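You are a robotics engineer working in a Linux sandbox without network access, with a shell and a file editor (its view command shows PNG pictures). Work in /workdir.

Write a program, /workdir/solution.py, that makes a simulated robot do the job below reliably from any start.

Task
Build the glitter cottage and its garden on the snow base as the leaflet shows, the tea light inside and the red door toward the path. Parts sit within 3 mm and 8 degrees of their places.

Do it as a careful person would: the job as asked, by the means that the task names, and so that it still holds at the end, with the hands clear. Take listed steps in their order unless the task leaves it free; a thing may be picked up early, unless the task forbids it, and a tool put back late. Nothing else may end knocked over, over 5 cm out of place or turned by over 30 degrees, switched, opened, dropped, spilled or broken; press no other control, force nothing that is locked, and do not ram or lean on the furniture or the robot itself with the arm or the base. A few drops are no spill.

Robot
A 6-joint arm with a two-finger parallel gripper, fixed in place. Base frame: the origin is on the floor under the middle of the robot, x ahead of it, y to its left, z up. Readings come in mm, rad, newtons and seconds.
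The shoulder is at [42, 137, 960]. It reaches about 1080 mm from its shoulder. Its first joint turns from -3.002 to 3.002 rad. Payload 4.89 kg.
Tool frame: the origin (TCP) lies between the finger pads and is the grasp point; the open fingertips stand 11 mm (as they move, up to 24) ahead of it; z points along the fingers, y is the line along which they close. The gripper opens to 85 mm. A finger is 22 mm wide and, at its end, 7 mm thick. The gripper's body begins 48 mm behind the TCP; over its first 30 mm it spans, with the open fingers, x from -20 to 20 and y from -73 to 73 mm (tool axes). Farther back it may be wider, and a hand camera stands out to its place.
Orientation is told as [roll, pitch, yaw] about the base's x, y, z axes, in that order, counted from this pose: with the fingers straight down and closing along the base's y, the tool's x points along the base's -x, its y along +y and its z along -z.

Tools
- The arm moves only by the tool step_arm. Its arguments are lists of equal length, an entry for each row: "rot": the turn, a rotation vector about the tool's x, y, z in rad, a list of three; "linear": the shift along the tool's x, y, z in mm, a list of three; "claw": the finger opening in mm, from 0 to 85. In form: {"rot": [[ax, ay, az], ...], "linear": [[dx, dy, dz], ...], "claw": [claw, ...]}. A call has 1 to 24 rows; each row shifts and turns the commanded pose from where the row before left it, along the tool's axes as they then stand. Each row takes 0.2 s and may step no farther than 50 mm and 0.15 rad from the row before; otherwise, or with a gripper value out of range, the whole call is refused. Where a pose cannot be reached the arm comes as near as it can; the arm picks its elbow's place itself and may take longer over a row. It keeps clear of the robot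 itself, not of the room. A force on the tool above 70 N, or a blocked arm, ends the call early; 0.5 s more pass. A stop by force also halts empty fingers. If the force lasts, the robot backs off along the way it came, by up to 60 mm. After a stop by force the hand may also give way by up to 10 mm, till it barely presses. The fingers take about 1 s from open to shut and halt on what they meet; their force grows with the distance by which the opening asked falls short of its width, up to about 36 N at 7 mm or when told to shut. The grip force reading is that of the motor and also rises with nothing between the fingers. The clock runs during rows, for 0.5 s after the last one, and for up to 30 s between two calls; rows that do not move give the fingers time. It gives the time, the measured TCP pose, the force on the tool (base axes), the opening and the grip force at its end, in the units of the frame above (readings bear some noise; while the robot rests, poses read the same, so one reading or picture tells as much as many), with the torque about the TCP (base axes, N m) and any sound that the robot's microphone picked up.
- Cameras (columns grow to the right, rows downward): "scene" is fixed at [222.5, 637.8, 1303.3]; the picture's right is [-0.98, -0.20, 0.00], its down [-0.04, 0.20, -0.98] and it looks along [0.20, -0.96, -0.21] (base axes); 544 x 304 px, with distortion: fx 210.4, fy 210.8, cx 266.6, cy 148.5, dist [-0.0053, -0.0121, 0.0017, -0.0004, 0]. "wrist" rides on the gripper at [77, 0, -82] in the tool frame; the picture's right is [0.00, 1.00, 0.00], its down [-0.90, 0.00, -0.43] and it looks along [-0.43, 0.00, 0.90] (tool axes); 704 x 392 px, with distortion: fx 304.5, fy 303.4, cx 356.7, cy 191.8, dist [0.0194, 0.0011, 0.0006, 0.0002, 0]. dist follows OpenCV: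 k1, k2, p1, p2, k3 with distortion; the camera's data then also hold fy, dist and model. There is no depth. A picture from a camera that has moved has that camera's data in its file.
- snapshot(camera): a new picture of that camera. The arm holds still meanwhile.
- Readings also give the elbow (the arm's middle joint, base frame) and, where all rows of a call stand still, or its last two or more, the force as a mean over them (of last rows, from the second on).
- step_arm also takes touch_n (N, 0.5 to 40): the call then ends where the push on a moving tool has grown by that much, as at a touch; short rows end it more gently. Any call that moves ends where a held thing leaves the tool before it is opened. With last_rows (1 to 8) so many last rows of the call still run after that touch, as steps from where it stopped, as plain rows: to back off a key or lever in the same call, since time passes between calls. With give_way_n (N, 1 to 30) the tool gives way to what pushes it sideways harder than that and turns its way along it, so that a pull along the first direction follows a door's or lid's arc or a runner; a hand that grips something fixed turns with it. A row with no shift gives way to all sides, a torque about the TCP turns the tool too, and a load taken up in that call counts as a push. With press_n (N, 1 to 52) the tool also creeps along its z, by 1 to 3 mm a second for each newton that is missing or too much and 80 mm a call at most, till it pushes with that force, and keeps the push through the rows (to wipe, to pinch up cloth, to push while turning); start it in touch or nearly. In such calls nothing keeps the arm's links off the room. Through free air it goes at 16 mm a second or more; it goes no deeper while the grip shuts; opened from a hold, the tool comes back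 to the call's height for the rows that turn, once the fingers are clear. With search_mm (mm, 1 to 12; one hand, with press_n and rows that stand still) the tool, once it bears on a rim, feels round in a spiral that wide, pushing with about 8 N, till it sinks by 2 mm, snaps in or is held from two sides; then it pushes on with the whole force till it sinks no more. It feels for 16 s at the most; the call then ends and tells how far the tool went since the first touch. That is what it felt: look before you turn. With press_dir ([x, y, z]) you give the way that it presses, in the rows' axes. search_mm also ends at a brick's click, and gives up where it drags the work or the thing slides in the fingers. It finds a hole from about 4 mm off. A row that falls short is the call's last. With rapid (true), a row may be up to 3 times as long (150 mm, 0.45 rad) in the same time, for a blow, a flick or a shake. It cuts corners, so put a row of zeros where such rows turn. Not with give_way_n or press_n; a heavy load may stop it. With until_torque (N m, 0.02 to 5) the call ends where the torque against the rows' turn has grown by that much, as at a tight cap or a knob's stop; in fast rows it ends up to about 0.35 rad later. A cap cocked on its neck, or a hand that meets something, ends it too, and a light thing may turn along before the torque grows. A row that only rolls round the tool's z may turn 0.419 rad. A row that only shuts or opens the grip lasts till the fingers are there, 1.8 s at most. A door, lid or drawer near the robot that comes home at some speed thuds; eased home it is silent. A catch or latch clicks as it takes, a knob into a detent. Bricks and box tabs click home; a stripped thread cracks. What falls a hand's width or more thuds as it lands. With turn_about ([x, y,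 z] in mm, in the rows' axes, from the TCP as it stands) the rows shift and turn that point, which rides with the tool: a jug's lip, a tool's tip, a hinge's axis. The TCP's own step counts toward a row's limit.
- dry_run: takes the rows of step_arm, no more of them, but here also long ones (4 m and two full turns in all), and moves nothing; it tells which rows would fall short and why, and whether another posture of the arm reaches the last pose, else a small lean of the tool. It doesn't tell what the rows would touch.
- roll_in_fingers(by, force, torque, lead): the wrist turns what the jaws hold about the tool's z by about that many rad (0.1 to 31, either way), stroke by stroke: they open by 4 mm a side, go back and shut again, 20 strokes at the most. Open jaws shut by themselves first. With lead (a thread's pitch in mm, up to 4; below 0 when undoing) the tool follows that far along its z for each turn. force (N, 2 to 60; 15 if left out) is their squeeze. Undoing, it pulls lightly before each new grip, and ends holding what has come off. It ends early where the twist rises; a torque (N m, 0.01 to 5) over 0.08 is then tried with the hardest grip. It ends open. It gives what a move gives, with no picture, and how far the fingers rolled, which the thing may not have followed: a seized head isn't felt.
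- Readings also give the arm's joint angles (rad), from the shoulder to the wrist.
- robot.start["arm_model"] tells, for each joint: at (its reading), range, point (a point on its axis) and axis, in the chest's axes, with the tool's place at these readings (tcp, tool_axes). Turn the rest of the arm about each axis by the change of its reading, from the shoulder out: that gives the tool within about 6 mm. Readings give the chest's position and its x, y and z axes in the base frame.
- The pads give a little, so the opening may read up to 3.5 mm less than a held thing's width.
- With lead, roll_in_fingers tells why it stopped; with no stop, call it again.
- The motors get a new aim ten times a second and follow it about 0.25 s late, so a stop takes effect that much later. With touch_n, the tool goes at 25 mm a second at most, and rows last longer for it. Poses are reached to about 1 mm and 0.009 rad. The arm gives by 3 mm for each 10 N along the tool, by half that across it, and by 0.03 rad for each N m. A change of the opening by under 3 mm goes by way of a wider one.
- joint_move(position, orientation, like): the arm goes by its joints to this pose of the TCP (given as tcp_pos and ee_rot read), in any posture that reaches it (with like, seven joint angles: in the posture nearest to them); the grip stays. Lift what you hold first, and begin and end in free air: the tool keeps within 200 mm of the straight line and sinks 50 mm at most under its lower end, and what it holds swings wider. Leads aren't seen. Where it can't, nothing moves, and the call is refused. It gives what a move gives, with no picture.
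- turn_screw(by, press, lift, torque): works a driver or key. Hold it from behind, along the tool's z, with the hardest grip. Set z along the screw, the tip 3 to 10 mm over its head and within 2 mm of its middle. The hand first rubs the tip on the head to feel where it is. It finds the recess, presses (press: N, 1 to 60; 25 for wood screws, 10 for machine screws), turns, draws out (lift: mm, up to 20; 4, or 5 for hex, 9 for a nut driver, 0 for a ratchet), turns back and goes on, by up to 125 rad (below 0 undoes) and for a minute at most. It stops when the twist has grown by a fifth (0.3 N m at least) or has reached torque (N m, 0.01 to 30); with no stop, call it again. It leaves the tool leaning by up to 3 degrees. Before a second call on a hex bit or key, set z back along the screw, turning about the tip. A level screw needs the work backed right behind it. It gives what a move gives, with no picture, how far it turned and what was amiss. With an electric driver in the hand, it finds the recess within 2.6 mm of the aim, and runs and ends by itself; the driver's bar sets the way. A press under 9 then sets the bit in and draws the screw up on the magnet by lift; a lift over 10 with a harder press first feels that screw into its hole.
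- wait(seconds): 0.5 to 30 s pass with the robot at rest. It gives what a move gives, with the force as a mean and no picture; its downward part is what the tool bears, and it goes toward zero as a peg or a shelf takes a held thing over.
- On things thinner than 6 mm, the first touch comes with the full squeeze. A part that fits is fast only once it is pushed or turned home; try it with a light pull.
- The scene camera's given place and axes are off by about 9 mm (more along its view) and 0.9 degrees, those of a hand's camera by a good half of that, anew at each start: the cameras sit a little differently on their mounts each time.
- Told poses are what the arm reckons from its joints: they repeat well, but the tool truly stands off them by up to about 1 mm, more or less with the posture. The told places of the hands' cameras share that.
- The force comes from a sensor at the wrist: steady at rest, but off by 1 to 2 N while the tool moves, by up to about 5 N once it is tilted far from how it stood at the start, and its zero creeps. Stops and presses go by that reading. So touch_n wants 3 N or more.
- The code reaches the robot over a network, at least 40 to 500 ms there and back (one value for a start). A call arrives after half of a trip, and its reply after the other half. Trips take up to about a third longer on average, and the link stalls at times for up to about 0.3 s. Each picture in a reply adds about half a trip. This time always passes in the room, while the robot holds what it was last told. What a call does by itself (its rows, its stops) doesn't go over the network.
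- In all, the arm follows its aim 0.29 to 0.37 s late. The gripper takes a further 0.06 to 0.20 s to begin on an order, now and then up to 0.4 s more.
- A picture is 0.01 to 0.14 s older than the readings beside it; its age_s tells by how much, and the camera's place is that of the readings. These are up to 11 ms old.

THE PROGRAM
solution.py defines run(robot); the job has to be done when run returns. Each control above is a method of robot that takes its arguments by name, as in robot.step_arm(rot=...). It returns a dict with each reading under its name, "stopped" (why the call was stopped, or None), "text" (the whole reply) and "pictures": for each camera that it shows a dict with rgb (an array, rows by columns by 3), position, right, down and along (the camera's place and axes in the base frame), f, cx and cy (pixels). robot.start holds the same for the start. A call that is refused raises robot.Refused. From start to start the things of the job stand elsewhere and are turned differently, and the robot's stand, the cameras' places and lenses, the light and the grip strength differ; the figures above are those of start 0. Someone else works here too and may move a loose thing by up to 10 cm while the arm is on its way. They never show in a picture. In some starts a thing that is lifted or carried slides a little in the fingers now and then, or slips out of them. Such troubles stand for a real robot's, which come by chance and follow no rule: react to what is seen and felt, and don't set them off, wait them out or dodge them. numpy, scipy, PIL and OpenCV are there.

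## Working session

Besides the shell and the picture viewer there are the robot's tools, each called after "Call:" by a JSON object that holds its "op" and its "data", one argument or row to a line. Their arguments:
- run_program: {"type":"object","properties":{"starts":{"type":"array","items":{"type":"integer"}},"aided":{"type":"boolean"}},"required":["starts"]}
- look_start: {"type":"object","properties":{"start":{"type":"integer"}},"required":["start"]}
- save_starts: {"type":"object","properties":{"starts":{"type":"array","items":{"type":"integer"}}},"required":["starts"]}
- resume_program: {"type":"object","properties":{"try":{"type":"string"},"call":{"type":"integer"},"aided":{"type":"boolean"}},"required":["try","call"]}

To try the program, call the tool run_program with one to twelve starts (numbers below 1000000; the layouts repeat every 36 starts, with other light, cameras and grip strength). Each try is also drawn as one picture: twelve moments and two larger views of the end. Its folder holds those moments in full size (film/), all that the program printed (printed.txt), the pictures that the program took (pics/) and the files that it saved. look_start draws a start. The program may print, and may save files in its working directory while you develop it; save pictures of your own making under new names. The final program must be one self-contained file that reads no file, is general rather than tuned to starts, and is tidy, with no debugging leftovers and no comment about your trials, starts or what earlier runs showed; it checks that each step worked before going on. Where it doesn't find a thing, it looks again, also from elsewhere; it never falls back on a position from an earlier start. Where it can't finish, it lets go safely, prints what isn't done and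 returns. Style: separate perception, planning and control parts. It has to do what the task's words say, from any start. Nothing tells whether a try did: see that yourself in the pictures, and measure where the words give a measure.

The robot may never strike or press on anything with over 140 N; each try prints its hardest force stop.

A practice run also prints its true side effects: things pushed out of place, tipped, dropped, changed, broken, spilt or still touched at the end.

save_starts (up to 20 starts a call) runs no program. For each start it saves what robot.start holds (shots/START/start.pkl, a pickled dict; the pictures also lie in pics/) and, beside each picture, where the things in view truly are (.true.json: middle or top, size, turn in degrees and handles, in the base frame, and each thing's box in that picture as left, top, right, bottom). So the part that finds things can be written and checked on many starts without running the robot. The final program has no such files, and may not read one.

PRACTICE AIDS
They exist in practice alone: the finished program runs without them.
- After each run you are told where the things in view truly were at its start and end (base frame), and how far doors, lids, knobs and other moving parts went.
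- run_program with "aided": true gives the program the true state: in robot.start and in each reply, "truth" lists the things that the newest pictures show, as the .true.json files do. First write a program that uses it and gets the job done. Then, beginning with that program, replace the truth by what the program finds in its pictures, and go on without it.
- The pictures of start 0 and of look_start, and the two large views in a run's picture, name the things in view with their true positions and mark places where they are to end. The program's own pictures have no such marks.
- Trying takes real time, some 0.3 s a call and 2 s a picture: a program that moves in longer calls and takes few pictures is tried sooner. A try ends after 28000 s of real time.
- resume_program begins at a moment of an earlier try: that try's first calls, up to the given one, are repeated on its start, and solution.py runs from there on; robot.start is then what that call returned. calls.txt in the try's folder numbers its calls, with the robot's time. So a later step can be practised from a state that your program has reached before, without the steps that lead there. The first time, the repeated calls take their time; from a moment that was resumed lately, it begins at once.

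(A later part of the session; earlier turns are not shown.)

```bash
cd /workdir && cat src/00_head.py src/10_kit.py
```

```text
"""Builds the glitter cottage and its garden on the snow base.

The file runs from the bottom up: geometry and the kit's measures, perception,
planning, control, and last the job itself. Lengths are in mm, angles in rad.
"""
import itertools
from dataclasses import dataclass, field, replace
from functools import cached_property, lru_cache

import cv2
import numpy as np
from scipy import ndimage
from scipy.optimize import least_squares
from scipy.spatial import ConvexHull
from scipy.spatial.transform import Rotation


# =============================================================================
# Geometry
# =============================================================================

UP = np.array([0.0, 0.0, 1.0])
FINGERS_DOWN = np.diag([-1.0, 1.0, -1.0])


class Trouble(Exception):
    """A step did not work out."""


class Surprise(Trouble):
    """Things are not where they were last seen."""


def frame(position=(0, 0, 0), rotation=None):
    """A pose as a 4 x 4 matrix."""
    pose = np.eye(4)
    pose[:3, 3] = position
    if rotation is not None:
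        pose[:3, :3] = rotation
    return pose


def turn(vector):
    return Rotation.from_rotvec(vector).as_matrix()


def turn_vector(rotation):
    return Rotation.from_matrix(rotation).as_rotvec()


def upright(x, y, z, yaw=0.0):
    return frame((x, y, z), turn(UP * yaw))


def nudge(six):
    """The pose made of a shift and a rotation vector."""
    return frame(six[:3], turn(six[3:]))


def as_six(pose):
    return np.r_[pose[:3, 3], turn_vector(pose[:3, :3])]


def inverse(pose):
    return np.linalg.inv(pose)


def apply(pose, points):
    return np.asarray(points, float) @ pose[:3, :3].T + pose[:3, 3]


def shifted(pose, shift):
    return frame(pose[:3, 3] + shift, pose[:3, :3])


def raised(pose, height):
    return shifted(pose, UP * height)


def spun(pose, yaw):
    """A pose turned about its own z."""
    return pose @ upright(0, 0, 0, yaw)


def turns(count, span=2 * np.pi):
    return np.arange(count) * span / count


def yaw_of(pose):
    return np.arctan2(pose[1, 0], pose[0, 0])


def lean_of(pose):
    return np.arccos(np.clip(pose[2, 2], -1, 1))


def heading(angle):
    return np.array([np.cos(angle), np.sin(angle), 0.0])


def wrap(angle, period=2 * np.pi):
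    return (angle + period / 2) % period - period / 2


def norm(vectors):
    return np.linalg.norm(vectors, axis=-1)


def unit(vectors):
    return vectors / np.maximum(norm(vectors), 1e-9)[..., None]


def swing(a, b):
    """The smallest rotation that takes the direction a to b."""
    axis = np.cross(a, b)
    return turn(unit(axis) * np.arctan2(norm(axis), np.dot(a, b)))


def gap_between(a, b):
    """Distance and angle between two poses."""
    return norm(a[:3, 3] - b[:3, 3]), norm(turn_vector(a[:3, :3].T @ b[:3, :3]))


def blend(a, b, share):
    rotation = a[:3, :3] @ turn(share * turn_vector(a[:3, :3].T @ b[:3, :3]))
    return frame(a[:3, 3] + share * (b[:3, 3] - a[:3, 3]), rotation)


def line_of_poses(a, b, step=40.0, turn_step=0.12):
    """Poses from just after a up to b, on a straight line."""
    distance, angle = gap_between(a, b)
    count = max(1, int(np.ceil(max(distance / step, angle / turn_step))))
    return [blend(a, b, (i + 1) / count) for i in range(count)]


def hand_rotation(yaw, pitch=0.0):
    """Fingers down, the camera looking toward yaw; pitch swings the fingers that way too."""
    return turn(UP * yaw) @ turn([0, -pitch, 0]) @ FINGERS_DOWN


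def way_up(hands):
    """The steepest way along which the pads slide off what is between them."""
    closing = hands[..., :3, 1]
    return unit(UP - closing * closing[..., 2:])


def told_pose(reply):
    return frame(reply["tcp_pos"], Rotation.from_euler("xyz", reply["ee_rot"]).as_matrix() @ FINGERS_DOWN)



# =============================================================================
# Shapes of the kit and of the hand
# =============================================================================

class Piece:
    """A convex piece of one colour. Only the outlines of crisp pieces are measured."""

    def __init__(self, points, colour, crisp=True):
        hull = ConvexHull(points)
        _, first, face = np.unique(hull.equations.round(4), axis=0, return_index=True, return_inverse=True)
        self.planes, self.corners = hull.equations[first], hull.points[hull.vertices]
        self.triangles, self.normals = hull.points[hull.simplices], hull.equations[:, :3]
        self.colour, self.crisp = colour, crisp
        self.edges = [(*hull.points[np.delete(simplex, k)], face[i], face[j])
                      for i, simplex in enumerate(hull.simplices)
                      for k, j in enumerate(hull.neighbors[i]) if i < j and face[i] != face[j]]


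def block(xs, ys, zs, colour, crisp=True):
    return Piece(list(itertools.product(xs, ys, zs)), colour, crisp)


def panel(outline, ys, colour, crisp=True):
    """An outline of (x, z) points, thickened along y."""
    return Piece([(x, y, z) for x, z in outline for y in ys], colour, crisp)


def slab(outline, zs, colour, crisp=True):
    """An outline of (x, y) points, thickened along z."""
    return Piece([(x, y, z) for x, y in outline for z in zs], colour, crisp)


def oval(x, y, a, b=None, count=28):
    angles = (np.arange(count) + 0.5) * 2 * np.pi / count
    swell = 2 / (1 + np.cos(np.pi / count))
    return np.c_[x + swell * a * np.cos(angles), y + swell * (b or a) * np.sin(angles)]


def turned(profile, colour, crisp=True, count=28):
    """A round piece from its (radius, z) profile."""
    return Piece([(x, y, z) for radius, z in profile for x, y in oval(0, 0, radius, count=count)], colour, crisp)


def ball(radius, height, colour, crisp=True):
    angles = np.linspace(-1.35, 1.35, 8)
    return turned(zip(radius * np.cos(angles), height + radius * np.sin(angles)), colour, crisp, count=16)


class Solid:
    """A rigid thing made of convex pieces, with samples along its edges and on its skin."""

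    SKIN_POINTS = 2000

    def __init__(self, pieces, spacing=2.0):
        self.pieces = pieces
        self.colours = np.array([piece.colour for piece in pieces])
        self.planes = np.vstack([piece.planes for piece in pieces])
        self.first = np.cumsum([0] + [len(piece.planes) for piece in pieces])[:-1]
        self.corners = np.vstack([piece.corners for piece in pieces])
        self.low, self.high = self.corners.min(0), self.corners.max(0)
        self.centre = (self.low + self.high) / 2
        self.radius = norm(self.corners - self.centre).max()
        self.spacing = spacing

    @cached_property
    def rims(self):
        """Samples of the edges: point, direction, two faces, piece, length, and whether both faces lie bare."""
        rows = []
        for index, piece in enumerate(self.pieces):
            for a, b, *faces in piece.edges if piece.crisp else ():
                length = norm(b - a)
                count = max(1, round(length / self.spacing))
                rows += [(a + (b - a) * (i + 0.5) / count, (b - a) / length, self.first[index] + np.array(faces),
                          index, length / count) for i in range(count) if length > 0.3]
        columns = [np.array(column) for column in zip(*rows)]
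        normals = self.planes[columns[2], :3]
        inward = unit(normals[:, ::-1] - normals * (normals[:, 0] * normals[:, 1]).sum(1)[:, None, None])
        bare = self.distance(columns[0][:, None] + 0.1 * normals - 0.2 * inward) > 0.01
        return [column[bare.any(1)] for column in columns + [bare.all(1)]]

    @cached_property
    def areas(self):
        triangles = np.vstack([piece.triangles for piece in self.pieces])
        return triangles, norm(np.cross(triangles[:, 1] - triangles[:, 0], triangles[:, 2] - triangles[:, 0])) / 2

    @property
    def skin_area(self):
        """The area that each point of the skin stands for."""
        return self.areas[1].sum() / self.SKIN_POINTS

    @cached_property
    def skin(self):
        """Points spread evenly over the outer surface, with their normals and colours."""
        triangles, areas = self.areas
        normals = np.vstack([piece.normals for piece in self.pieces])
        colours = np.repeat(self.colours, [len(piece.normals) for piece in self.pieces])
        steps = np.arange(self.SKIN_POINTS) + 0.5
        which = np.searchsorted(np.cumsum(areas), steps * self.skin_area)
        a, b = np.sqrt(steps * 0.754878 % 1), steps * 0.569840 % 1
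        points = np.einsum("nk,nkj->nj", np.c_[1 - a, a * (1 - b), a * b], triangles[which])
        outside = self.distance(points + 0.05 * normals[which]) > 0.04
        return points[outside], normals[which][outside], colours[which][outside]

    @cached_property
    def probes(self):
        """Points a few mm apart on the edges, to test for collisions."""
        points = np.vstack([np.linspace(a, b, int(norm(b - a) / 4) + 2) for piece in self.pieces
                            for a, b, *_ in piece.edges])
        return points[np.unique(np.round(points / max(3, self.radius / 14)), axis=0, return_index=True)[1]]

    @cached_property
    def outline(self):
        """The corners of a plate's outline, in its middle plane."""
        corners = np.unique(np.vstack([piece.corners * [1, 0, 1] for piece in self.pieces if piece.crisp]).round(2), axis=0)
        ring = np.array([heading(angle + 0.1)[[0, 2, 1]] for angle in turns(12)])
        cover = (self.distance(corners[:, None] + 0.3 * ring) < 0).mean(1)
        return corners[(abs(cover - 0.5) > 0.05) & (cover < 1)]

    def distance(self, points):
        """How far points lie outside the solid, at least."""
        heights = points @ self.planes[:, :3].T + self.planes[:, 3]
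        return np.maximum.reduceat(heights, self.first, axis=-1).min(-1)

    def cast(self, origin, rays):
        """How far each unit ray goes to meet the solid (inf for a miss), and which piece it meets."""
        depth, piece = np.full(len(rays), np.inf), np.zeros(len(rays), int)
        near = norm(np.cross(rays, self.centre - origin)) < self.radius
        if near.any():
            slope = rays[near] @ self.planes[:, :3].T + 1e-12
            reach = -(self.planes[:, :3] @ origin + self.planes[:, 3]) / slope
            enter = np.maximum.reduceat(np.where(slope < 0, reach, -np.inf), self.first, axis=1)
            leave = np.minimum.reduceat(np.where(slope > 0, reach, np.inf), self.first, axis=1)
            enter[(enter > leave) | (enter < 0)] = np.inf
            depth[near], piece[near] = enter.min(1), enter.argmin(1)
        return depth, piece


WIDE_OPEN = 85.0
CAMERA_SLANT = 0.443
BASE_HEIGHT = 14.0
HOLE_DEPTH = 7.0
SLOT_DEPTH = 10.0
RACK_FLOOR = 5.0
RACK_GROOVE_DEPTH = 11.0
GROOVES = (-110, -66, -22, 22, 66, 110)
FACES = (-1.5, 1.5)
HOLES = ((0, 28, 18.4), (-85, 50, 9.9), (85, 50, 9.9), (-75, -22, 9.9), (80, -20, 12.9), (-30, -40, 7.9))
SLOTS = ((0, 58, 45.5), (0, -2, 45.5), (-58, -68, 35.5), (58, -68, 35.5))
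STONES = ((3, -15), (-3, -29), (3, -43), (-3, -57), (3, -71))


def base_shape():
    """The snow base; its frame lies in its top, with the path toward -y."""
    outline = np.vstack([oval(x, y, 10, count=16) for x in (-100, 100) for y in (-70, 70)])
    film = (0, 0.02)
    return Solid([slab(outline, (-0.02, 0), "white"), slab(outline, (-BASE_HEIGHT, -0.02), "shade", False)]
                 + [slab(oval(*hole), film, "socket") for hole in HOLES]
                 + [block((x - half, x + half), (y - 1.68, y + 1.68), film, "socket") for x, y, half in SLOTS]
                 + [slab(oval(x, y, 8.1, 5.8, count=12), film, "stone") for x, y in STONES], spacing=3.0)


def rack_shape():
    rails = [block((-50, 50), (y + side * 2.1, y + side * 8.9), (RACK_FLOOR, RACK_FLOOR + RACK_GROOVE_DEPTH), "wood")
             for y in GROOVES for side in (-1, 1)]
    return Solid([block((-50, 50), (-125, 125), (0, RACK_FLOOR), "wood")] + rails, spacing=4.0)


def leaflet_shape():
    """The leaning leaflet with its prop; its frame lies in the middle of its foot, and it leans toward +x."""
    sheet = Piece([(x + depth, y, z) for x, z in ((0, 3), (149, 263.5)) for y in (-210, 210) for depth in (0, 1.5)], "paper")
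    prop = Piece([(x, y, z) for x, z in ((6, 0), (193, 0), (153, 258)) for y in (-200, 200)], "shade", False)
    return Solid([sheet, prop], spacing=6.0)


def window(half, height):
    return block((-half, half), (-1.55, 1.55), (height - half, height + half), "pane", False)


def gable_shape(feature):
    def eave(x):
        return x, 100 - abs(x) * 0.748

    horns = [panel([(side * 36.9, 36), (side * 45, 36), eave(side * 45), eave(side * 38.3), (side * 36.9, 68.5)],
                   FACES, "blue") for side in (-1, 1)]
    middle = panel([(-33.1, 36), (33.1, 36), (33.1, 71), eave(32), eave(0), eave(-32), (-33.1, 71)], FACES, "blue")
    return Solid([block((-45, 45), FACES, (0, 36), "blue"), middle, window(7.5, 73), feature] + horns)


def wall_shape():
    legs = [block(xs, FACES, (0, 26.5), "pink") for xs in ((-40, -31.9), (-28.1, 28.1), (31.9, 40))]
    return Solid([block((-40, 40), FACES, (26.5, 58), "pink"), window(11, 32)] + legs)


def fence_shape():
    pickets = [panel([(x - 4.5, 19), (x + 4.5, 19), (x + 4.5, 31), (x, 36), (x - 4.5, 31)], FACES, "ivory")
               for x in np.linspace(-30.5, 30.5, 6)]
    return Solid([block((-35, 35), FACES, (0, 19), "ivory")] + pickets, spacing=1.5)


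def roof_shape():
    slopes = [panel([(side * 55, 0), (side * 55, 3.6), (0, 44.8), (0, 41)], (-46, 46), "white") for side in (-1, 1)]
    gloom = panel([(-52, 0), (52, 0), (0, 39)], (-43, 43), "shade", False)
    return Solid(slopes + [gloom, block((-9, 9), (-9, 9), (38, 67.3), "red"),
                           block((-9.1, 9.1), (-9.1, 9.1), (67.3, 68.9), "white")], spacing=3.0)


def foot(radius, height, colour):
    return turned([(radius - 0.6, 0), (radius, 1), (radius, height)], colour, count=36)


def light_shape():
    return Solid([foot(17.9, 16.6, "ivory"), turned([(2.9, 16.6), (4.7, 23), (0.5, 34.5)], "amber", count=12)])


def tree_shape(colour):
    crown = turned([(11.1, 12), (12.9, 15), (12.8, 25), (9.6, 38), (5.8, 52), (1.7, 66)], colour, count=12)
    return Solid([foot(9.5, 12, "wood"), crown])


def lantern_shape():
    return Solid([foot(7.5, 12.3, "black"), turned([(2.1, 12.3), (2.1, 46)], "black", count=12),
                  turned([(5.5, 46), (6.1, 58)], "amber", count=16),
                  turned([(7, 58), (0.5, 64.3)], "black", count=16)])


def snowman_shape():
    """The nose points along -y."""
    nose = Piece([(x, -9, 37 + z) for x, z in oval(0, 0, 1.8, count=6)] + [(0, -15.5, 37)], "carrot", False)
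    return Solid([foot(12.5, 10.5, "snow"), ball(13.7, 19.7, "snow"), ball(10, 37.5, "snow"),
                  turned([(10, 28.5), (10, 31.5)], "red", False, 16), nose,
                  turned([(10, 43.7), (10, 45.2)], "black", count=16),
                  turned([(6, 45.2), (6, 54)], "black", count=16)])


def fingertip_lead(opening):
    """How far the fingertips stand ahead of the TCP."""
    return 24.3 - 57 * (1 - np.sqrt(1 - (opening / 114 - 0.1) ** 2))


@lru_cache(maxsize=None)
def fingers_shape(opening):
    """Both fingers with their links, in the tool frame."""
    inner, tip = opening / 2, fingertip_lead(opening)
    knuckle_y, knuckle_z = 55 + opening * 0.09, -63 - opening * 0.28
    outlines = [(11, [(inner, tip), (inner + 7.5, tip), (inner + 9, tip - 38), (inner, tip - 38)]),
                (14, [(inner + 2, tip - 36), (inner + 13, tip - 28), (inner + 31, tip - 47), (inner + 28, tip - 57),
                      (inner + 2, tip - 49)]),
                (14, [(inner + 20, tip - 52), (inner + 31, tip - 47), (knuckle_y + 7, knuckle_z),
                      (knuckle_y, knuckle_z - 7), (knuckle_y - 6, knuckle_z)]),
                (20, [(inner + 2, tip - 42), (inner + 13, tip - 40), (20, -80), (7, -77)])]
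    return Solid([Piece([(x, side * y, z) for y, z in outline for x in (-half, half)], "hand", False)
                  for half, outline in outlines for side in (-1, 1)])


@lru_cache(maxsize=None)
def hand_shape(opening, shut=None):
    """The gripper with its camera, in the tool frame; with shut, also the pads once they have closed to that."""
    pads = fingers_shape(shut).pieces[:2] if shut else []
    return Solid(fingers_shape(opening).pieces + pads + [
        turned([(38, -150), (38, -82)], "hand", count=12), block((-30, 30), (-38, 38), (-82, -62), "hand"),
        block((60, 102), (-22, 22), (-120, -72), "hand"), block((30, 90), (-15, 15), (-148, -105), "hand"),
        block((-64, -30), (-24, 24), (-118, -68), "hand")])


# =============================================================================
# The parts, their grips and their seats
# =============================================================================

# How far a gripped part may sit off its place between the pads: along and around the tool's axes.
BY_FACES = (0.6, 0.6, 0.4, 0.003, 0.01, 0.004)
BY_ROUND = (0.6, 0.7, 0.35, 0.012, 0.008, 0.008)
BY_CORNERS = (0.8, 0.7, 0.6, 0.03, 0.04, 0.06)


@dataclass(frozen=True, eq=False)
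class Grip:
    """The hand's pose in a thing's frame, the point between the pads, and the thing's width there.

    A width below zero stands for a hole in which the fingers spread to that opening.
    """
    pose: np.ndarray
    middle: np.ndarray
    width: float
    cost: float = 0.0
    precise: bool = False
    edgewise: bool = False
    play: tuple = BY_FACES

    @property
    def ajar(self):
        """The opening at which the fingers pass over the thing."""
        return min(WIDE_OPEN, round(self.width + 13)) if self.width > 0 else 0

    @property
    def squeeze(self):
        """The opening that is asked for to hold the thing; a plate is held only lightly by its edges."""
        return 7 - self.width if self.width < 0 else self.width - (3.5 if self.edgewise else 9)

    def spun(self, yaw):
        return replace(self, pose=upright(0, 0, 0, yaw) @ self.pose, middle=turn(UP * yaw) @ self.middle)


def pinch(middle, width, rotation, bite, slide=0.0, **traits):
    """A grip whose pads reach past its middle by bite, and lie off it by slide along their breadth."""
    middle = np.array(middle, float)
    position = middle - rotation[:, 2] * (fingertip_lead(abs(width)) - bite) + rotation[:, 0] * slide
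    return Grip(frame(position, rotation), middle, width, **traits)


def pitched_grips(width, holds, precise_up_to, farthest, step=10, cost=0.0, play=BY_ROUND):
    """Grips that close along y, for each hold (x, z, bite, slide) and pitch; the first hold is the best."""
    return [pinch((x, 0, z), width, hand_rotation(0, pitch), bite, slide * np.sign(pitch),
                  cost=cost + 1.5 * abs(pitch) + 2 * np.clip(-pitch, 0, 0.35) + 0.5 * (index > 0), play=play,
                  precise=index == 0 and precise_up_to is not None and abs(pitch) < np.radians(precise_up_to + 1))
            for index, (x, z, bite, slide) in enumerate(holds)
            for pitch in np.radians(np.arange(-farthest, farthest + 1, step))]


def face_grips(middle, corner):
    """Grips on a plate's faces: at the middle of its top, and at either of its upper corners."""
    x, z = corner
    return pitched_grips(3, [middle, (x, z, 8, 0), (-x, z, 8, 0)], 40, 90, play=BY_FACES)


def edge_grips(first, second, inward, leans=(0, 20, 35, 45, 55), cost=1.0):
    """Grips on a plate that lies flat, between two points (x, z) of its rim; the fingers lean to point inward."""
    first, second, inward = (np.array([x, 0, z], float) for x, z in (first, second, inward))
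    middle, across, grips = (first + second) / 2, unit(second - first), []
    inward = unit(inward - across * (inward @ across))
    for face, lean, closing in itertools.product((-1, 1), np.radians(leans), (across, -across)):
        down = np.array([0, face, 0])
        along = down * np.cos(lean) + inward * np.sin(lean)
        rotation = np.array([np.cross(closing, along), closing, along]).T
        lowest = middle + 0.8 * down - (2.3 / np.tan(2 * lean) * inward if lean else 0)
        grip = pinch(lowest, norm(second - first), rotation, 0, -11 * np.sign(lean * rotation[:, 0] @ down),
                     cost=cost + lean, edgewise=True, play=BY_CORNERS)
        grips.append(replace(grip, middle=middle))
    return grips


@dataclass(frozen=True, eq=False)
class Kind:
    name: str
    solid: Solid
    grips: list
    sides: int = 36     # in how many turns about the part's z each grip can be taken
    alike: int = 36     # in how many turns the part looks the same

    @property
    def flat(self):
        return self.sides == 2

    @property
    def round(self):
        return self.sides > 4

    def admits(self, grip):
        """Whether the open hand clears the part, and the pads close on nothing but their hold."""
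        hand, probes = hand_shape(grip.ajar), apply(inverse(grip.pose), self.solid.probes)
        return (min(hand.distance(probes).min(), self.solid.distance(apply(grip.pose, hand.corners)).min()) > 1.5
                and (grip.edgewise or fingers_shape(grip.width).distance(probes).min() > -0.8))

    @cached_property
    def rows(self):
        """For each grip, the cheapest first, its turns about z; those that the part does not admit cost inf."""
        rows = [[grip.spun(yaw) for yaw in turns(self.sides)] for grip in sorted(self.grips, key=lambda grip: grip.cost)]
        return [[grip if self.admits(grip) else replace(grip, cost=np.inf) for grip in row] for row in rows]


DOOR = block((-11, 11), (-3.5, -1.4), (10, 50), "red", False)
GABLE_GRIPS = (face_grips((0, 84, 14, 0), (30, 60)) + edge_grips((26, 0), (40, 71), (-1, 0), (20, 35, 45, 55))
               + edge_grips((45.5, 0), (45.5, 71.3), (-1, 0), (0,)))
TREE_GRIPS = pitched_grips(25, [(0, 20, 6.5, 0), (0, 20, 4, 5)], 30, 90)

TEA_LIGHT = Kind("tea light", light_shape(), (
    pitched_grips(36, [(0, 13.8, 2.6, 0), (0, 10.5, 3.5, -5)], 15, 130, step=5)
    + pitched_grips(9.4, [(0, 23.5, 2.5, -8)], None, 60, step=5, cost=3, play=BY_CORNERS)))
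DOOR_GABLE = Kind("door gable", gable_shape(DOOR), GABLE_GRIPS, sides=2, alike=1)
WINDOW_GABLE = Kind("window gable", gable_shape(window(10, 42)), GABLE_GRIPS, sides=2, alike=2)
SIDE_WALL = Kind("side wall", wall_shape(), sides=2, alike=2, grips=(
    face_grips((0, 48, 10, 0), (28, 46))
    + edge_grips((-40, 44), (40, 44), (0, -1)) + edge_grips((20, 0), (20, 58), (-1, 0), cost=1.5)))
FENCE = Kind("fence", fence_shape(), sides=2, alike=2, grips=(
    face_grips((0, 26, 10, 0), (24, 24))
    + edge_grips((-35, 26), (35, 26), (0, -1)) + edge_grips((18.3, 0), (18.3, 36), (-1, 0), cost=2)))
ROOF = Kind("roof", roof_shape(), sides=4, alike=2, grips=(
    pitched_grips(18, [(0, 58, 9, 0), (0, 60, 6, 0)], 60, 110, play=BY_FACES)
    + [grip.spun(np.pi / 4) for grip in pitched_grips(25.5, [(0, 59, 7, 0)], 50, 60, cost=2, play=BY_CORNERS)]))
GREEN_TREE = Kind("green tree", tree_shape("fir"), TREE_GRIPS)
CREAM_TREE = Kind("cream tree", tree_shape("straw"), TREE_GRIPS)
LANTERN = Kind("lantern", lantern_shape(), pitched_grips(13, [(0, 55, 8, 0), (0, 54, 3.5, 7)], 30, 90))
SNOWMAN = Kind("snowman", snowman_shape(), pitched_grips(27, [(0, 19.7, 6.5, 0), (0, 19.7, 4, 5)], 30, 90), alike=1)

RACK_GRIPS = [pinch((0, GROOVES[0], 12), 17.8, hand_rotation(yaw), 4.5) for yaw in turns(2)]
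BASE_GRIPS = [pinch((*HOLES[0][:2], 0), -26, hand_rotation(yaw, pitch), 3, cost=2 * pitch)
              for yaw in turns(12) for pitch in (0, 0.08)]


@dataclass(frozen=True, eq=False)
class Seat:
    """Where a part ends, in the base's frame, and how far it travels down in its guides to get there."""
    kind: Kind
    pose: np.ndarray
    depth: float


def socket(kind, place):
    depth = SLOT_DEPTH if kind.flat else HOLE_DEPTH
    return Seat(kind, upright(*place[:2], -depth), depth)


LEAFLET_ORDER = (
    socket(TEA_LIGHT, HOLES[0]), socket(WINDOW_GABLE, SLOTS[0]), socket(DOOR_GABLE, SLOTS[1]),
    Seat(SIDE_WALL, upright(-35, 28, 0, np.pi / 2), 39), Seat(SIDE_WALL, upright(35, 28, 0, np.pi / 2), 39),
    Seat(ROOF, upright(0, 28, 49), 0),
    socket(GREEN_TREE, HOLES[1]), socket(GREEN_TREE, HOLES[2]), socket(CREAM_TREE, HOLES[3]),
    socket(LANTERN, HOLES[5]), socket(SNOWMAN, HOLES[4]), socket(FENCE, SLOTS[2]), socket(FENCE, SLOTS[3]))
```

```bash
cd /workdir && cat src/20_view.py src/25_fit.py src/30_table.py
```

```text
# =============================================================================
# Perception: pictures
# =============================================================================

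# Each colour: log(green / red), log(green / blue), the spread of these, and the range of
# log brightness against the table's.
COLOURS = {
    "table": (0.45, 0.16, 0.07, -1.7, 0.8),
    "white": (0.0, 0.0, 0.06, 0.8, 3.2),
    "snow": (0.0, 0.03, 0.08, -0.8, 2.0),
    "shade": (0.1, 0.08, 0.1, -4.0, 0.6),
    "stone": (0.02, -0.04, 0.06, -0.6, 1.3),
    "socket": (-0.15, 0.3, 0.15, -2.5, 1.0),
    "ivory": (-0.11, 0.22, 0.07, -0.9, 2.3),
    "paper": (-0.07, 0.17, 0.09, 0.5, 2.6),
    "straw": (-0.17, 0.42, 0.07, -0.7, 1.3),
    "wood": (-0.44, 0.76, 0.1, -2.0, 1.0),
    "amber": (-0.6, 1.55, 0.2, -1.3, 1.2),
    "carrot": (-0.85, 0.6, 0.2, -1.6, 0.8),
    "pane": (-0.5, 1.0, 0.35, -1.3, 1.0),
    "fir": (0.85, 0.55, 0.1, -2.6, -0.5),
    "blue": (0.62, -0.26, 0.09, -2.0, 1.0),
    "pink": (-0.86, -0.12, 0.1, -2.0, 1.0),
    "red": (-1.45, 0.0, 0.22, -4.0, -0.7),
    "black": (0.05, 0.03, 0.13, -6.0, -1.0),
}
USUAL_GREY = (-0.15, 0.17)


def likeness(tones, colour):
    """How well tones (as View.tones gives them) go with a colour, from 0 to 1."""
    u, v, spread, darkest, brightest = np.moveaxis(np.float32(COLOURS[colour] if isinstance(colour, str) else colour), -1, 0)
    brightness = tones[..., 2]
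    spread = spread + 0.08 * np.hypot(u, v) + 0.05 * np.maximum(-1 - brightness, 0)
    off = ((tones[..., 0] - u) ** 2 + (tones[..., 1] - v) ** 2) / spread ** 2
    off += (np.maximum(np.maximum(darkest - brightness, brightness - brightest), 0) / 0.2) ** 2
    return 1 / (1 + (off / 4) ** 2)


def told_camera(picture):
    return frame(picture["position"], np.array([picture["right"], picture["down"], picture["along"]]).T)


class View:
    """A picture and where it was taken from. All wrist views share one mount, which calibration refines."""

    def __init__(self, picture, hand=None, mount=None, opening=None, before=None):
        self.hand = told_camera(picture) if hand is None else hand
        self.mount = np.eye(4) if mount is None else mount
        self.opening, self.load = opening, []
        self.light = (picture["rgb"].astype(np.float32) / 255) ** 2.2
        self.size = np.array(self.light.shape[1::-1])
        self.focal = np.array([picture["f"], picture.get("fy", picture["f"])])
        self.middle = np.array([picture["cx"], picture["cy"]])
        self.distortion = np.array(picture.get("dist", np.zeros(5)), float)
        soft = cv2.GaussianBlur(self.light, (0, 0), 1.2)
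        red, green, blue = np.moveaxis(np.log(soft + 0.002), -1, 0)
        hue = np.stack([green - red, green - blue], -1)
        self.grey = before.grey if before else USUAL_GREY if opening is None else np.median(hue[self.fingers(0)], axis=0)
        hue -= self.grey
        self.green = (hue[..., 0] > 0.34) & (hue.sum(-1) > 0.31) & (abs(hue[..., 1]) < 0.3)
        self.gain = before.gain if before else np.full(3, 10, np.float32)
        if self.green.mean() > 0.03:
            table = np.exp([-COLOURS["table"][0], 0, -COLOURS["table"][1]])
            self.gain = np.float32(table / np.median(soft[self.green], axis=0))
        self.tones = self.tone(cv2.GaussianBlur(self.light, (0, 0), 0.7))

    def tone(self, light):
        """Hue (two values) and brightness, on a log scale that the table's colour fixes."""
        red, green, blue = np.moveaxis(np.log(np.maximum(light, 0) * self.gain + 0.015), -1, 0)
        return np.stack([green - red, green - blue, green], -1)

    @property
    def pose(self):
        return self.hand @ self.mount

    @property
    def eye(self):
        return self.pose[:3, 3]

    def lens(self, local):
        """Pixels of points given in the camera's frame."""
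        k1, k2, p1, p2, k3 = self.distortion
        x, y = np.moveaxis(np.clip(local[..., :2] / np.maximum(local[..., 2:], 1e-3), -1.6, 1.6), -1, 0)
        r2 = x * x + y * y
        swell = 1 + r2 * (k1 + r2 * (k2 + r2 * k3))
        return self.middle + self.focal * np.stack([x * swell + 2 * p1 * x * y + p2 * (r2 + 2 * x * x),
                                                    y * swell + 2 * p2 * x * y + p1 * (r2 + 2 * y * y)], -1)

    def project(self, points):
        return self.lens(apply(inverse(self.pose), points))

    def rays(self, pixels):
        """Unit directions through pixels, in the base frame."""
        local = np.c_[(pixels - self.middle) / self.focal, np.ones(len(pixels))]
        for _ in range(3):
            local[:, :2] += (pixels - self.lens(local)) / self.focal
        return unit(local) @ self.pose[:3, :3].T

    def within(self, pixels, margin=1):
        return ((pixels >= margin) & (pixels <= self.size - 1 - margin)).all(-1)

    @staticmethod
    def read(image, pixels, smooth=cv2.INTER_LINEAR):
        """Values of an image at a two-dimensional array of pixels."""
        return cv2.remap(image, pixels.astype(np.float32), None, smooth, borderMode=cv2.BORDER_REPLICATE)

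    def fingers(self, margin=3):
        """Mask of what the fingers hide, and the load: corners of convex pieces, in the tool frame."""
        mask = np.zeros(self.light.shape[:2], np.uint8)
        if self.opening is not None:
            for outline in [piece.corners for piece in fingers_shape(round(self.opening)).pieces] + self.load:
                corners = apply(inverse(self.mount), outline)
                pixels = self.middle + self.focal * corners[:, :2] / np.maximum(corners[:, 2:], 8)
                cv2.fillConvexPoly(mask, cv2.convexHull(pixels.round().astype(np.int32)), 1)
        return cv2.dilate(mask, np.ones((2 * margin + 1,) * 2)) > 0


# =============================================================================
# Perception: fitting shapes to pictures
# =============================================================================

@dataclass(eq=False)
class Thing:
    """A solid and where it was last seen."""
    name: str
    solid: Solid
    pose: np.ndarray = None

    @property
    def centre(self):
        return apply(self.pose, self.solid.centre)

    @property
    def corners(self):
        return apply(self.pose, self.solid.corners)

    def at(self, pose):
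        return Thing(self.name, self.solid, pose)

    def gap(self, others, most=100.0):
        """How near it comes to any of the others."""
        pairs = [pair for other in others for pair in ((self, other), (other, self))
                 if norm(other.centre - self.centre) < other.solid.radius + self.solid.radius + most]
        return min([most] + [a.solid.distance(apply(inverse(a.pose) @ b.pose, b.solid.probes)).min() for a, b in pairs])


def cast(things, eye, rays):
    """For each ray: how far it goes, the number of the thing it meets (-1 for none), and the colour there."""
    depth, which, colour = np.full(len(rays), np.inf), np.full(len(rays), -1), np.full(len(rays), "table", "U8")
    for index, thing in enumerate(things):
        reach, piece = thing.solid.cast(apply(inverse(thing.pose), eye), rays @ thing.pose[:3, :3])
        nearer = reach < depth
        depth[nearer], which[nearer], colour[nearer] = reach[nearer], index, thing.solid.colours[piece[nearer]]
    return depth, which, colour


def in_sight(view, points):
    """Pixels of points, and whether each is in the picture and clear of the fingers."""
    pixels = view.project(points)
    clear = view.within(pixels, 4)
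    columns, rows = pixels[clear].round().astype(int).T
    clear[clear] = ~view.fingers()[rows, columns]
    return pixels, clear


@dataclass
class Edges:
    """Points on a thing's edges, and where a picture shows each across its edge."""
    view: View
    points: np.ndarray
    pixels: np.ndarray
    normals: np.ndarray
    weights: np.ndarray
    found: np.ndarray

    def misfit(self, pose, camera=None):
        local = apply(inverse(self.view.pose if camera is None else camera) @ pose, self.points)
        return ((self.view.lens(local) - self.pixels) * self.normals).sum(1)


def expected_edges(view, thing, others):
    """The visible outlines and creases of a thing: samples, pixel normals, weights, and colours on both sides."""
    points, along, faces, pieces, lengths, bare = thing.solid.rims
    planes = thing.solid.planes
    eye = apply(inverse(thing.pose), view.eye)
    facing = (planes[faces][..., :3] * unit(eye - points)[:, None]).sum(-1)
    normals = planes[faces][..., :3]
    crease = bare & (facing.min(1) > 0.15) & ((normals[:, 0] * normals[:, 1]).sum(1) < 0.85)
    world = apply(thing.pose, points)
    pixels, clear = in_sight(view, world)
    keep = clear & (crease | (facing[:, 0] * facing[:, 1] < 0))
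    points, along, pieces, lengths, normals, crease, world, pixels = (
        column[keep] for column in (points, along, pieces, lengths, normals, crease, world, pixels))

    tangent = view.project(apply(thing.pose, points + 0.1 * along)) - pixels
    across = unit(tangent)[:, ::-1] * [1, -1]
    rise = normals @ thing.pose[2, :3]
    lower = np.where(rise[:, 0] < rise[:, 1], 1, -1)[:, None] * (normals[:, 0] - normals[:, 1])
    middles = np.array([piece.corners.mean(0) for piece in thing.solid.pieces])[pieces]
    outward = np.where(crease[:, None], lower, unit(points - middles))
    across *= np.sign(((view.project(apply(thing.pose, points + 0.1 * outward)) - pixels) * across).sum(1))[:, None]

    rays = np.vstack([unit(world - view.eye), view.rays(pixels - 0.7 * across), view.rays(pixels + 1.2 * across)])
    depth, which, colour = (column.reshape(3, -1) for column in cast([thing] + others, view.eye, rays))
    distance = norm(world - view.eye)
    seam = (which[2] == 0) & (colour[2] == colour[1]) & (abs(depth[2] - distance) < 4)
    keep = ((depth[0] > distance - 0.25) & (which[1] == 0) & (colour[1] == thing.solid.colours[pieces])
            & (depth[2] > distance - 4) & (crease | ~seam))
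    weights = np.minimum(lengths * norm(tangent) * 10 / 4, 1) * np.where(crease, 0.5, 1)
    return (column[keep] for column in (points, pixels, across, weights, colour[1], colour[2], crease))


def trace(view, thing, others, reach):
    """Looks for each expected edge within reach (mm) of its place."""
    points, pixels, across, weights, inside, outside, crease = expected_edges(view, thing, others)
    if not len(points):
        return Edges(view, points, pixels, across, weights, np.zeros(0, bool))
    reach = max(1.5, reach * view.focal[0] / norm(thing.centre - view.eye))
    offsets = np.arange(-np.ceil(reach) - 3, np.ceil(reach) + 3.1, 0.5)
    light = view.read(view.light, pixels[:, None] + offsets[:, None] * across[:, None], cv2.INTER_CUBIC)
    sideways = across[:, None, ::-1] * [1, -1]
    for side in (-0.8, 0.8):
        light += view.read(view.light, pixels[:, None] + offsets[:, None] * across[:, None] + side * sideways,
                           cv2.INTER_CUBIC)
    light /= 3
    smooth = ndimage.uniform_filter1d(light, 3, axis=1)
    before, after, offsets = smooth[:, :-8], smooth[:, 8:], offsets[4:-4]

    # The step between the two sides, weighed by the noise in each channel, is steepest on the edge.
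    step = unit((after - before) / (after + before + 0.01))
    slope = light[:, 2:] - light[:, :-2]
    left, steep, right = ((slope[:, 3 + k:slope.shape[1] - 3 + k] * step).sum(-1) for k in (-1, 0, 1))
    peak = (steep >= left) & (steep > right) & (steep > 0) & (abs(offsets) <= reach)
    before, after = view.tone(before), view.tone(after)
    contrast = norm((after - before) * [2, 2, 1])
    inner, outer = (np.array([COLOURS[name] for name in names])[:, None] for names in (inside, outside))
    fitting = (0.1 + likeness(before, inner)) * (0.3 + likeness(after, outer))
    fitting *= np.where(crease[:, None] & (after[..., 2] > before[..., 2]), 0.3, 1)
    merit = peak * (contrast > 0.15) * contrast / (contrast + 0.5) * fitting / (1 + 0.5 * (offsets / reach) ** 2)
    best = np.arange(len(points)), merit.argmax(1)
    fraction = 0.5 * (left - right)[best] / np.minimum((left - 2 * steep + right)[best], -1e-9)
    shift = offsets[best[1]] + 0.5 * np.clip(fraction, -0.5, 0.5)
    return Edges(view, points, pixels + shift[:, None] * across, across, weights, merit[best] > 0.06)


def adjust(misfit, weights, spread, scale, start):
    """Parameters with these spreads about zero that make the misfits (pixels) small, outliers aside."""
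    values = start.copy()
    for _ in range(6):
        errors = misfit(values)
        slopes = np.stack([(misfit(values + step) - errors) / 1e-4 for step in 1e-4 * np.eye(len(values))], 1)
        trust = weights / (1 + (errors / scale) ** 2) ** 2 / (0.6 * scale) ** 2
        stiffness = slopes.T @ (slopes * trust[:, None]) + np.diag(1 / spread ** 2)
        values -= np.linalg.solve(stiffness, slopes.T @ (trust * errors) + values / spread ** 2)
    return values


@dataclass
class Fit:
    pose: np.ndarray
    support: float
    amount: float


def fit(thing, views, others, spread, reach=6.0, pivot=None):
    """Moves a thing, by about spread along and around the pivot's axes, till its edges lie on the pictures'."""
    pivot = thing.pose if pivot is None else pivot
    others = [other for other in others if other is not thing]
    spread, values = np.array(spread, float), np.zeros(6)

    def moved(six):
        return pivot @ nudge(six) @ inverse(pivot) @ thing.pose

    for span in [span for span in (reach, reach * 0.7, reach * 0.45, reach * 0.25) if span > 1] + [1.0, 0.7]:
        traces = [trace(view, thing.at(moved(values)), others, span) for view in views]
        weights = np.concatenate([edges.weights * edges.found for edges in traces])

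        def misfit(six):
            return np.concatenate([edges.misfit(moved(six)) for edges in traces])

        values = adjust(misfit, weights, spread, 0.7 * span + 0.1, values)
    amount = sum(edges.weights.sum() for edges in traces)
    return Fit(moved(values), weights @ (abs(misfit(values)) < 1) / max(amount, 1), amount)


def slide_of_plate(view, plate, pivot):
    """How a plate that is seen edge-on has slid in its own plane, about a pivot (both in its frame).

    The bearings of its ends and corners are compared with the colours and steps along its rim.
    Gives the shift and turn, and how much better they go with the picture than no slide does.
    """
    solid, eye = plate.solid, apply(inverse(plate.pose), view.eye) * [1, 0, 1]
    ahead = unit(pivot - eye)
    aside = np.cross([0, 1, 0], ahead)
    bearings = np.arange(-1.3, 1.3, 0.5 / view.focal[0])
    rays = np.outer(np.cos(bearings), ahead) + np.outer(np.sin(bearings), aside)
    depth = solid.cast(eye, rays)[0]
    depth = np.interp(bearings, bearings[np.isfinite(depth)], depth[np.isfinite(depth)])
    pixels = view.project(apply(plate.pose, eye + rays * depth[:, None]))
    tones = view.read(view.tones, pixels[None])[0]
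    lit = np.clip((tones[:, 2] + 2.2) / 0.8, 0, 1) * view.within(pixels, 3)
    extent = np.cumsum((likeness(tones, solid.colours[0]) - 0.35) * lit) / 2
    step = norm(ndimage.gaussian_filter1d(tones * [2, 2, 1], 2, axis=0, order=1)) * lit
    step = 5 * step / (step + 0.018)

    slides = np.stack(np.meshgrid(np.arange(-6, 6.1, 0.5), 0, np.arange(-28, 2.1, 0.5), 0, np.linspace(-0.3, 0.3, 31), 0), -1)
    slides = slides.reshape(-1, 6)
    corners = (solid.outline - pivot) @ turn(slides[:, 3:]).transpose(0, 2, 1) + slides[:, None, :3] + pivot - eye
    corners = np.arctan2(corners @ aside, corners @ ahead)
    visible = solid.cast(eye, unit(solid.outline - eye))[0] > norm(solid.outline - eye) - 0.5
    score = (np.interp(corners.max(1), bearings, extent) - np.interp(corners.min(1), bearings, extent)
             + np.interp(corners[:, visible], bearings, step).sum(1) - abs(slides) @ [1, 0, 0.1, 0, 40, 0])
    return slides[score.argmax()], score.max() - score[norm(slides * [1, 0, 1, 0, 40, 0]) < 1.1].max()


def calibrate(base, views, poses):
    """Refines the camera's mount, which the views share, till the poses in which they show the base agree."""
    mount, start = views[0].mount.copy(), base.pose
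    spread, values = np.array([6, 6, 6, 0.012, 0.012, 0.012, 20, 20, 20, 0.002, 0.002, 0.1]), np.zeros(12)
    traces = [trace(view, base.at(pose), [], 1.0) for view, pose in zip(views, poses)]
    weights = np.concatenate([edges.weights * edges.found * (abs(edges.misfit(pose)) < 0.7)
                              for edges, pose in zip(traces, poses)])

    def misfit(twelve):
        return np.concatenate([edges.misfit(start @ nudge(twelve[6:]), edges.view.hand @ mount @ nudge(twelve[:6]))
                               for edges in traces])

    for scale in (40, 10, 2, 0.8):
        values = adjust(misfit, weights, spread, scale, values)
    views[0].mount[:] = mount @ nudge(values[:6])
    base.pose = start @ nudge(values[6:])
    return weights @ (abs(misfit(values)) < 1) / max(sum(edges.weights.sum() for edges in traces), 1)


# =============================================================================
# Perception: the table
# =============================================================================

USUAL_TABLE_HEIGHT = 750.0


def green_ground(views, height):
    """Points (x, y) of the largest patch at this height that some picture shows in the table's hue."""
    step = 4.0
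    grid = np.stack(np.meshgrid(np.arange(-300, 1500, step), np.arange(-1300, 1300, step), [height]), -1)[:, :, 0]
    patch = np.zeros(grid.shape[:2], bool)
    for view in views:
        pixels = view.project(grid)
        patch |= (view.read(view.green.astype(np.uint8), pixels, cv2.INTER_NEAREST) > 0) & view.within(pixels)
    patch = ndimage.binary_opening(patch, np.ones((7, 7)))
    groups, count = ndimage.label(ndimage.binary_dilation(patch, iterations=12))
    if not count:
        return np.zeros((0, 2))
    return grid[patch & (groups == 1 + np.bincount(groups[patch])[1:].argmax())][:, :2]


@dataclass
class Table:
    """The table top: x of its frame points away from the robot, y to the left."""
    pose: np.ndarray
    half: np.ndarray
    walled_side: float = -1.0
    wall_gaps: np.ndarray = field(default_factory=lambda: np.full(2, -4.0))

    @classmethod
    def around(cls, points, height):
        centre, sides, degrees = cv2.minAreaRect(points.astype(np.float32))
        away = np.arctan2(centre[1], centre[0])
        yaw = away + wrap(np.radians(degrees) - away, np.pi / 2)
        swapped = abs(wrap(yaw - np.radians(degrees), np.pi)) > 1
        return cls(upright(*centre, height, yaw), np.array(sides[::-1] if swapped else sides) / 2 + 2)

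    @property
    def height(self):
        return self.pose[2, 3]

    @property
    def yaw(self):
        return yaw_of(self.pose)

    def point(self, depth, side, rise=0.0):
        """A point by its shares (-1 to 1) of the table's half depth and half width."""
        return apply(self.pose, [depth * self.half[0], side * self.half[1], rise])

    def margin(self, points):
        """How far points lie inside the table's edges."""
        return (self.half - abs(apply(inverse(self.pose), points)[..., :2])).min(-1)

    def overhang(self, points):
        """How far points lie beyond the table's back and beyond its end at the wall."""
        return apply(inverse(self.pose), points)[..., :2] * [1, self.walled_side] - self.half

    def wall_room(self, points):
        return (self.wall_gaps - self.overhang(points)).min(-1)

    def learn_walls(self, rack, things):
        """The rack stands at the open end, and the walls are no nearer than the things show."""
        self.walled_side = -np.sign(apply(inverse(self.pose), rack.centre)[1])
        farthest = self.overhang(np.vstack([thing.corners for thing in things])).max(0)
        self.wall_gaps = np.clip(farthest + 2, self.wall_gaps, 8)
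```

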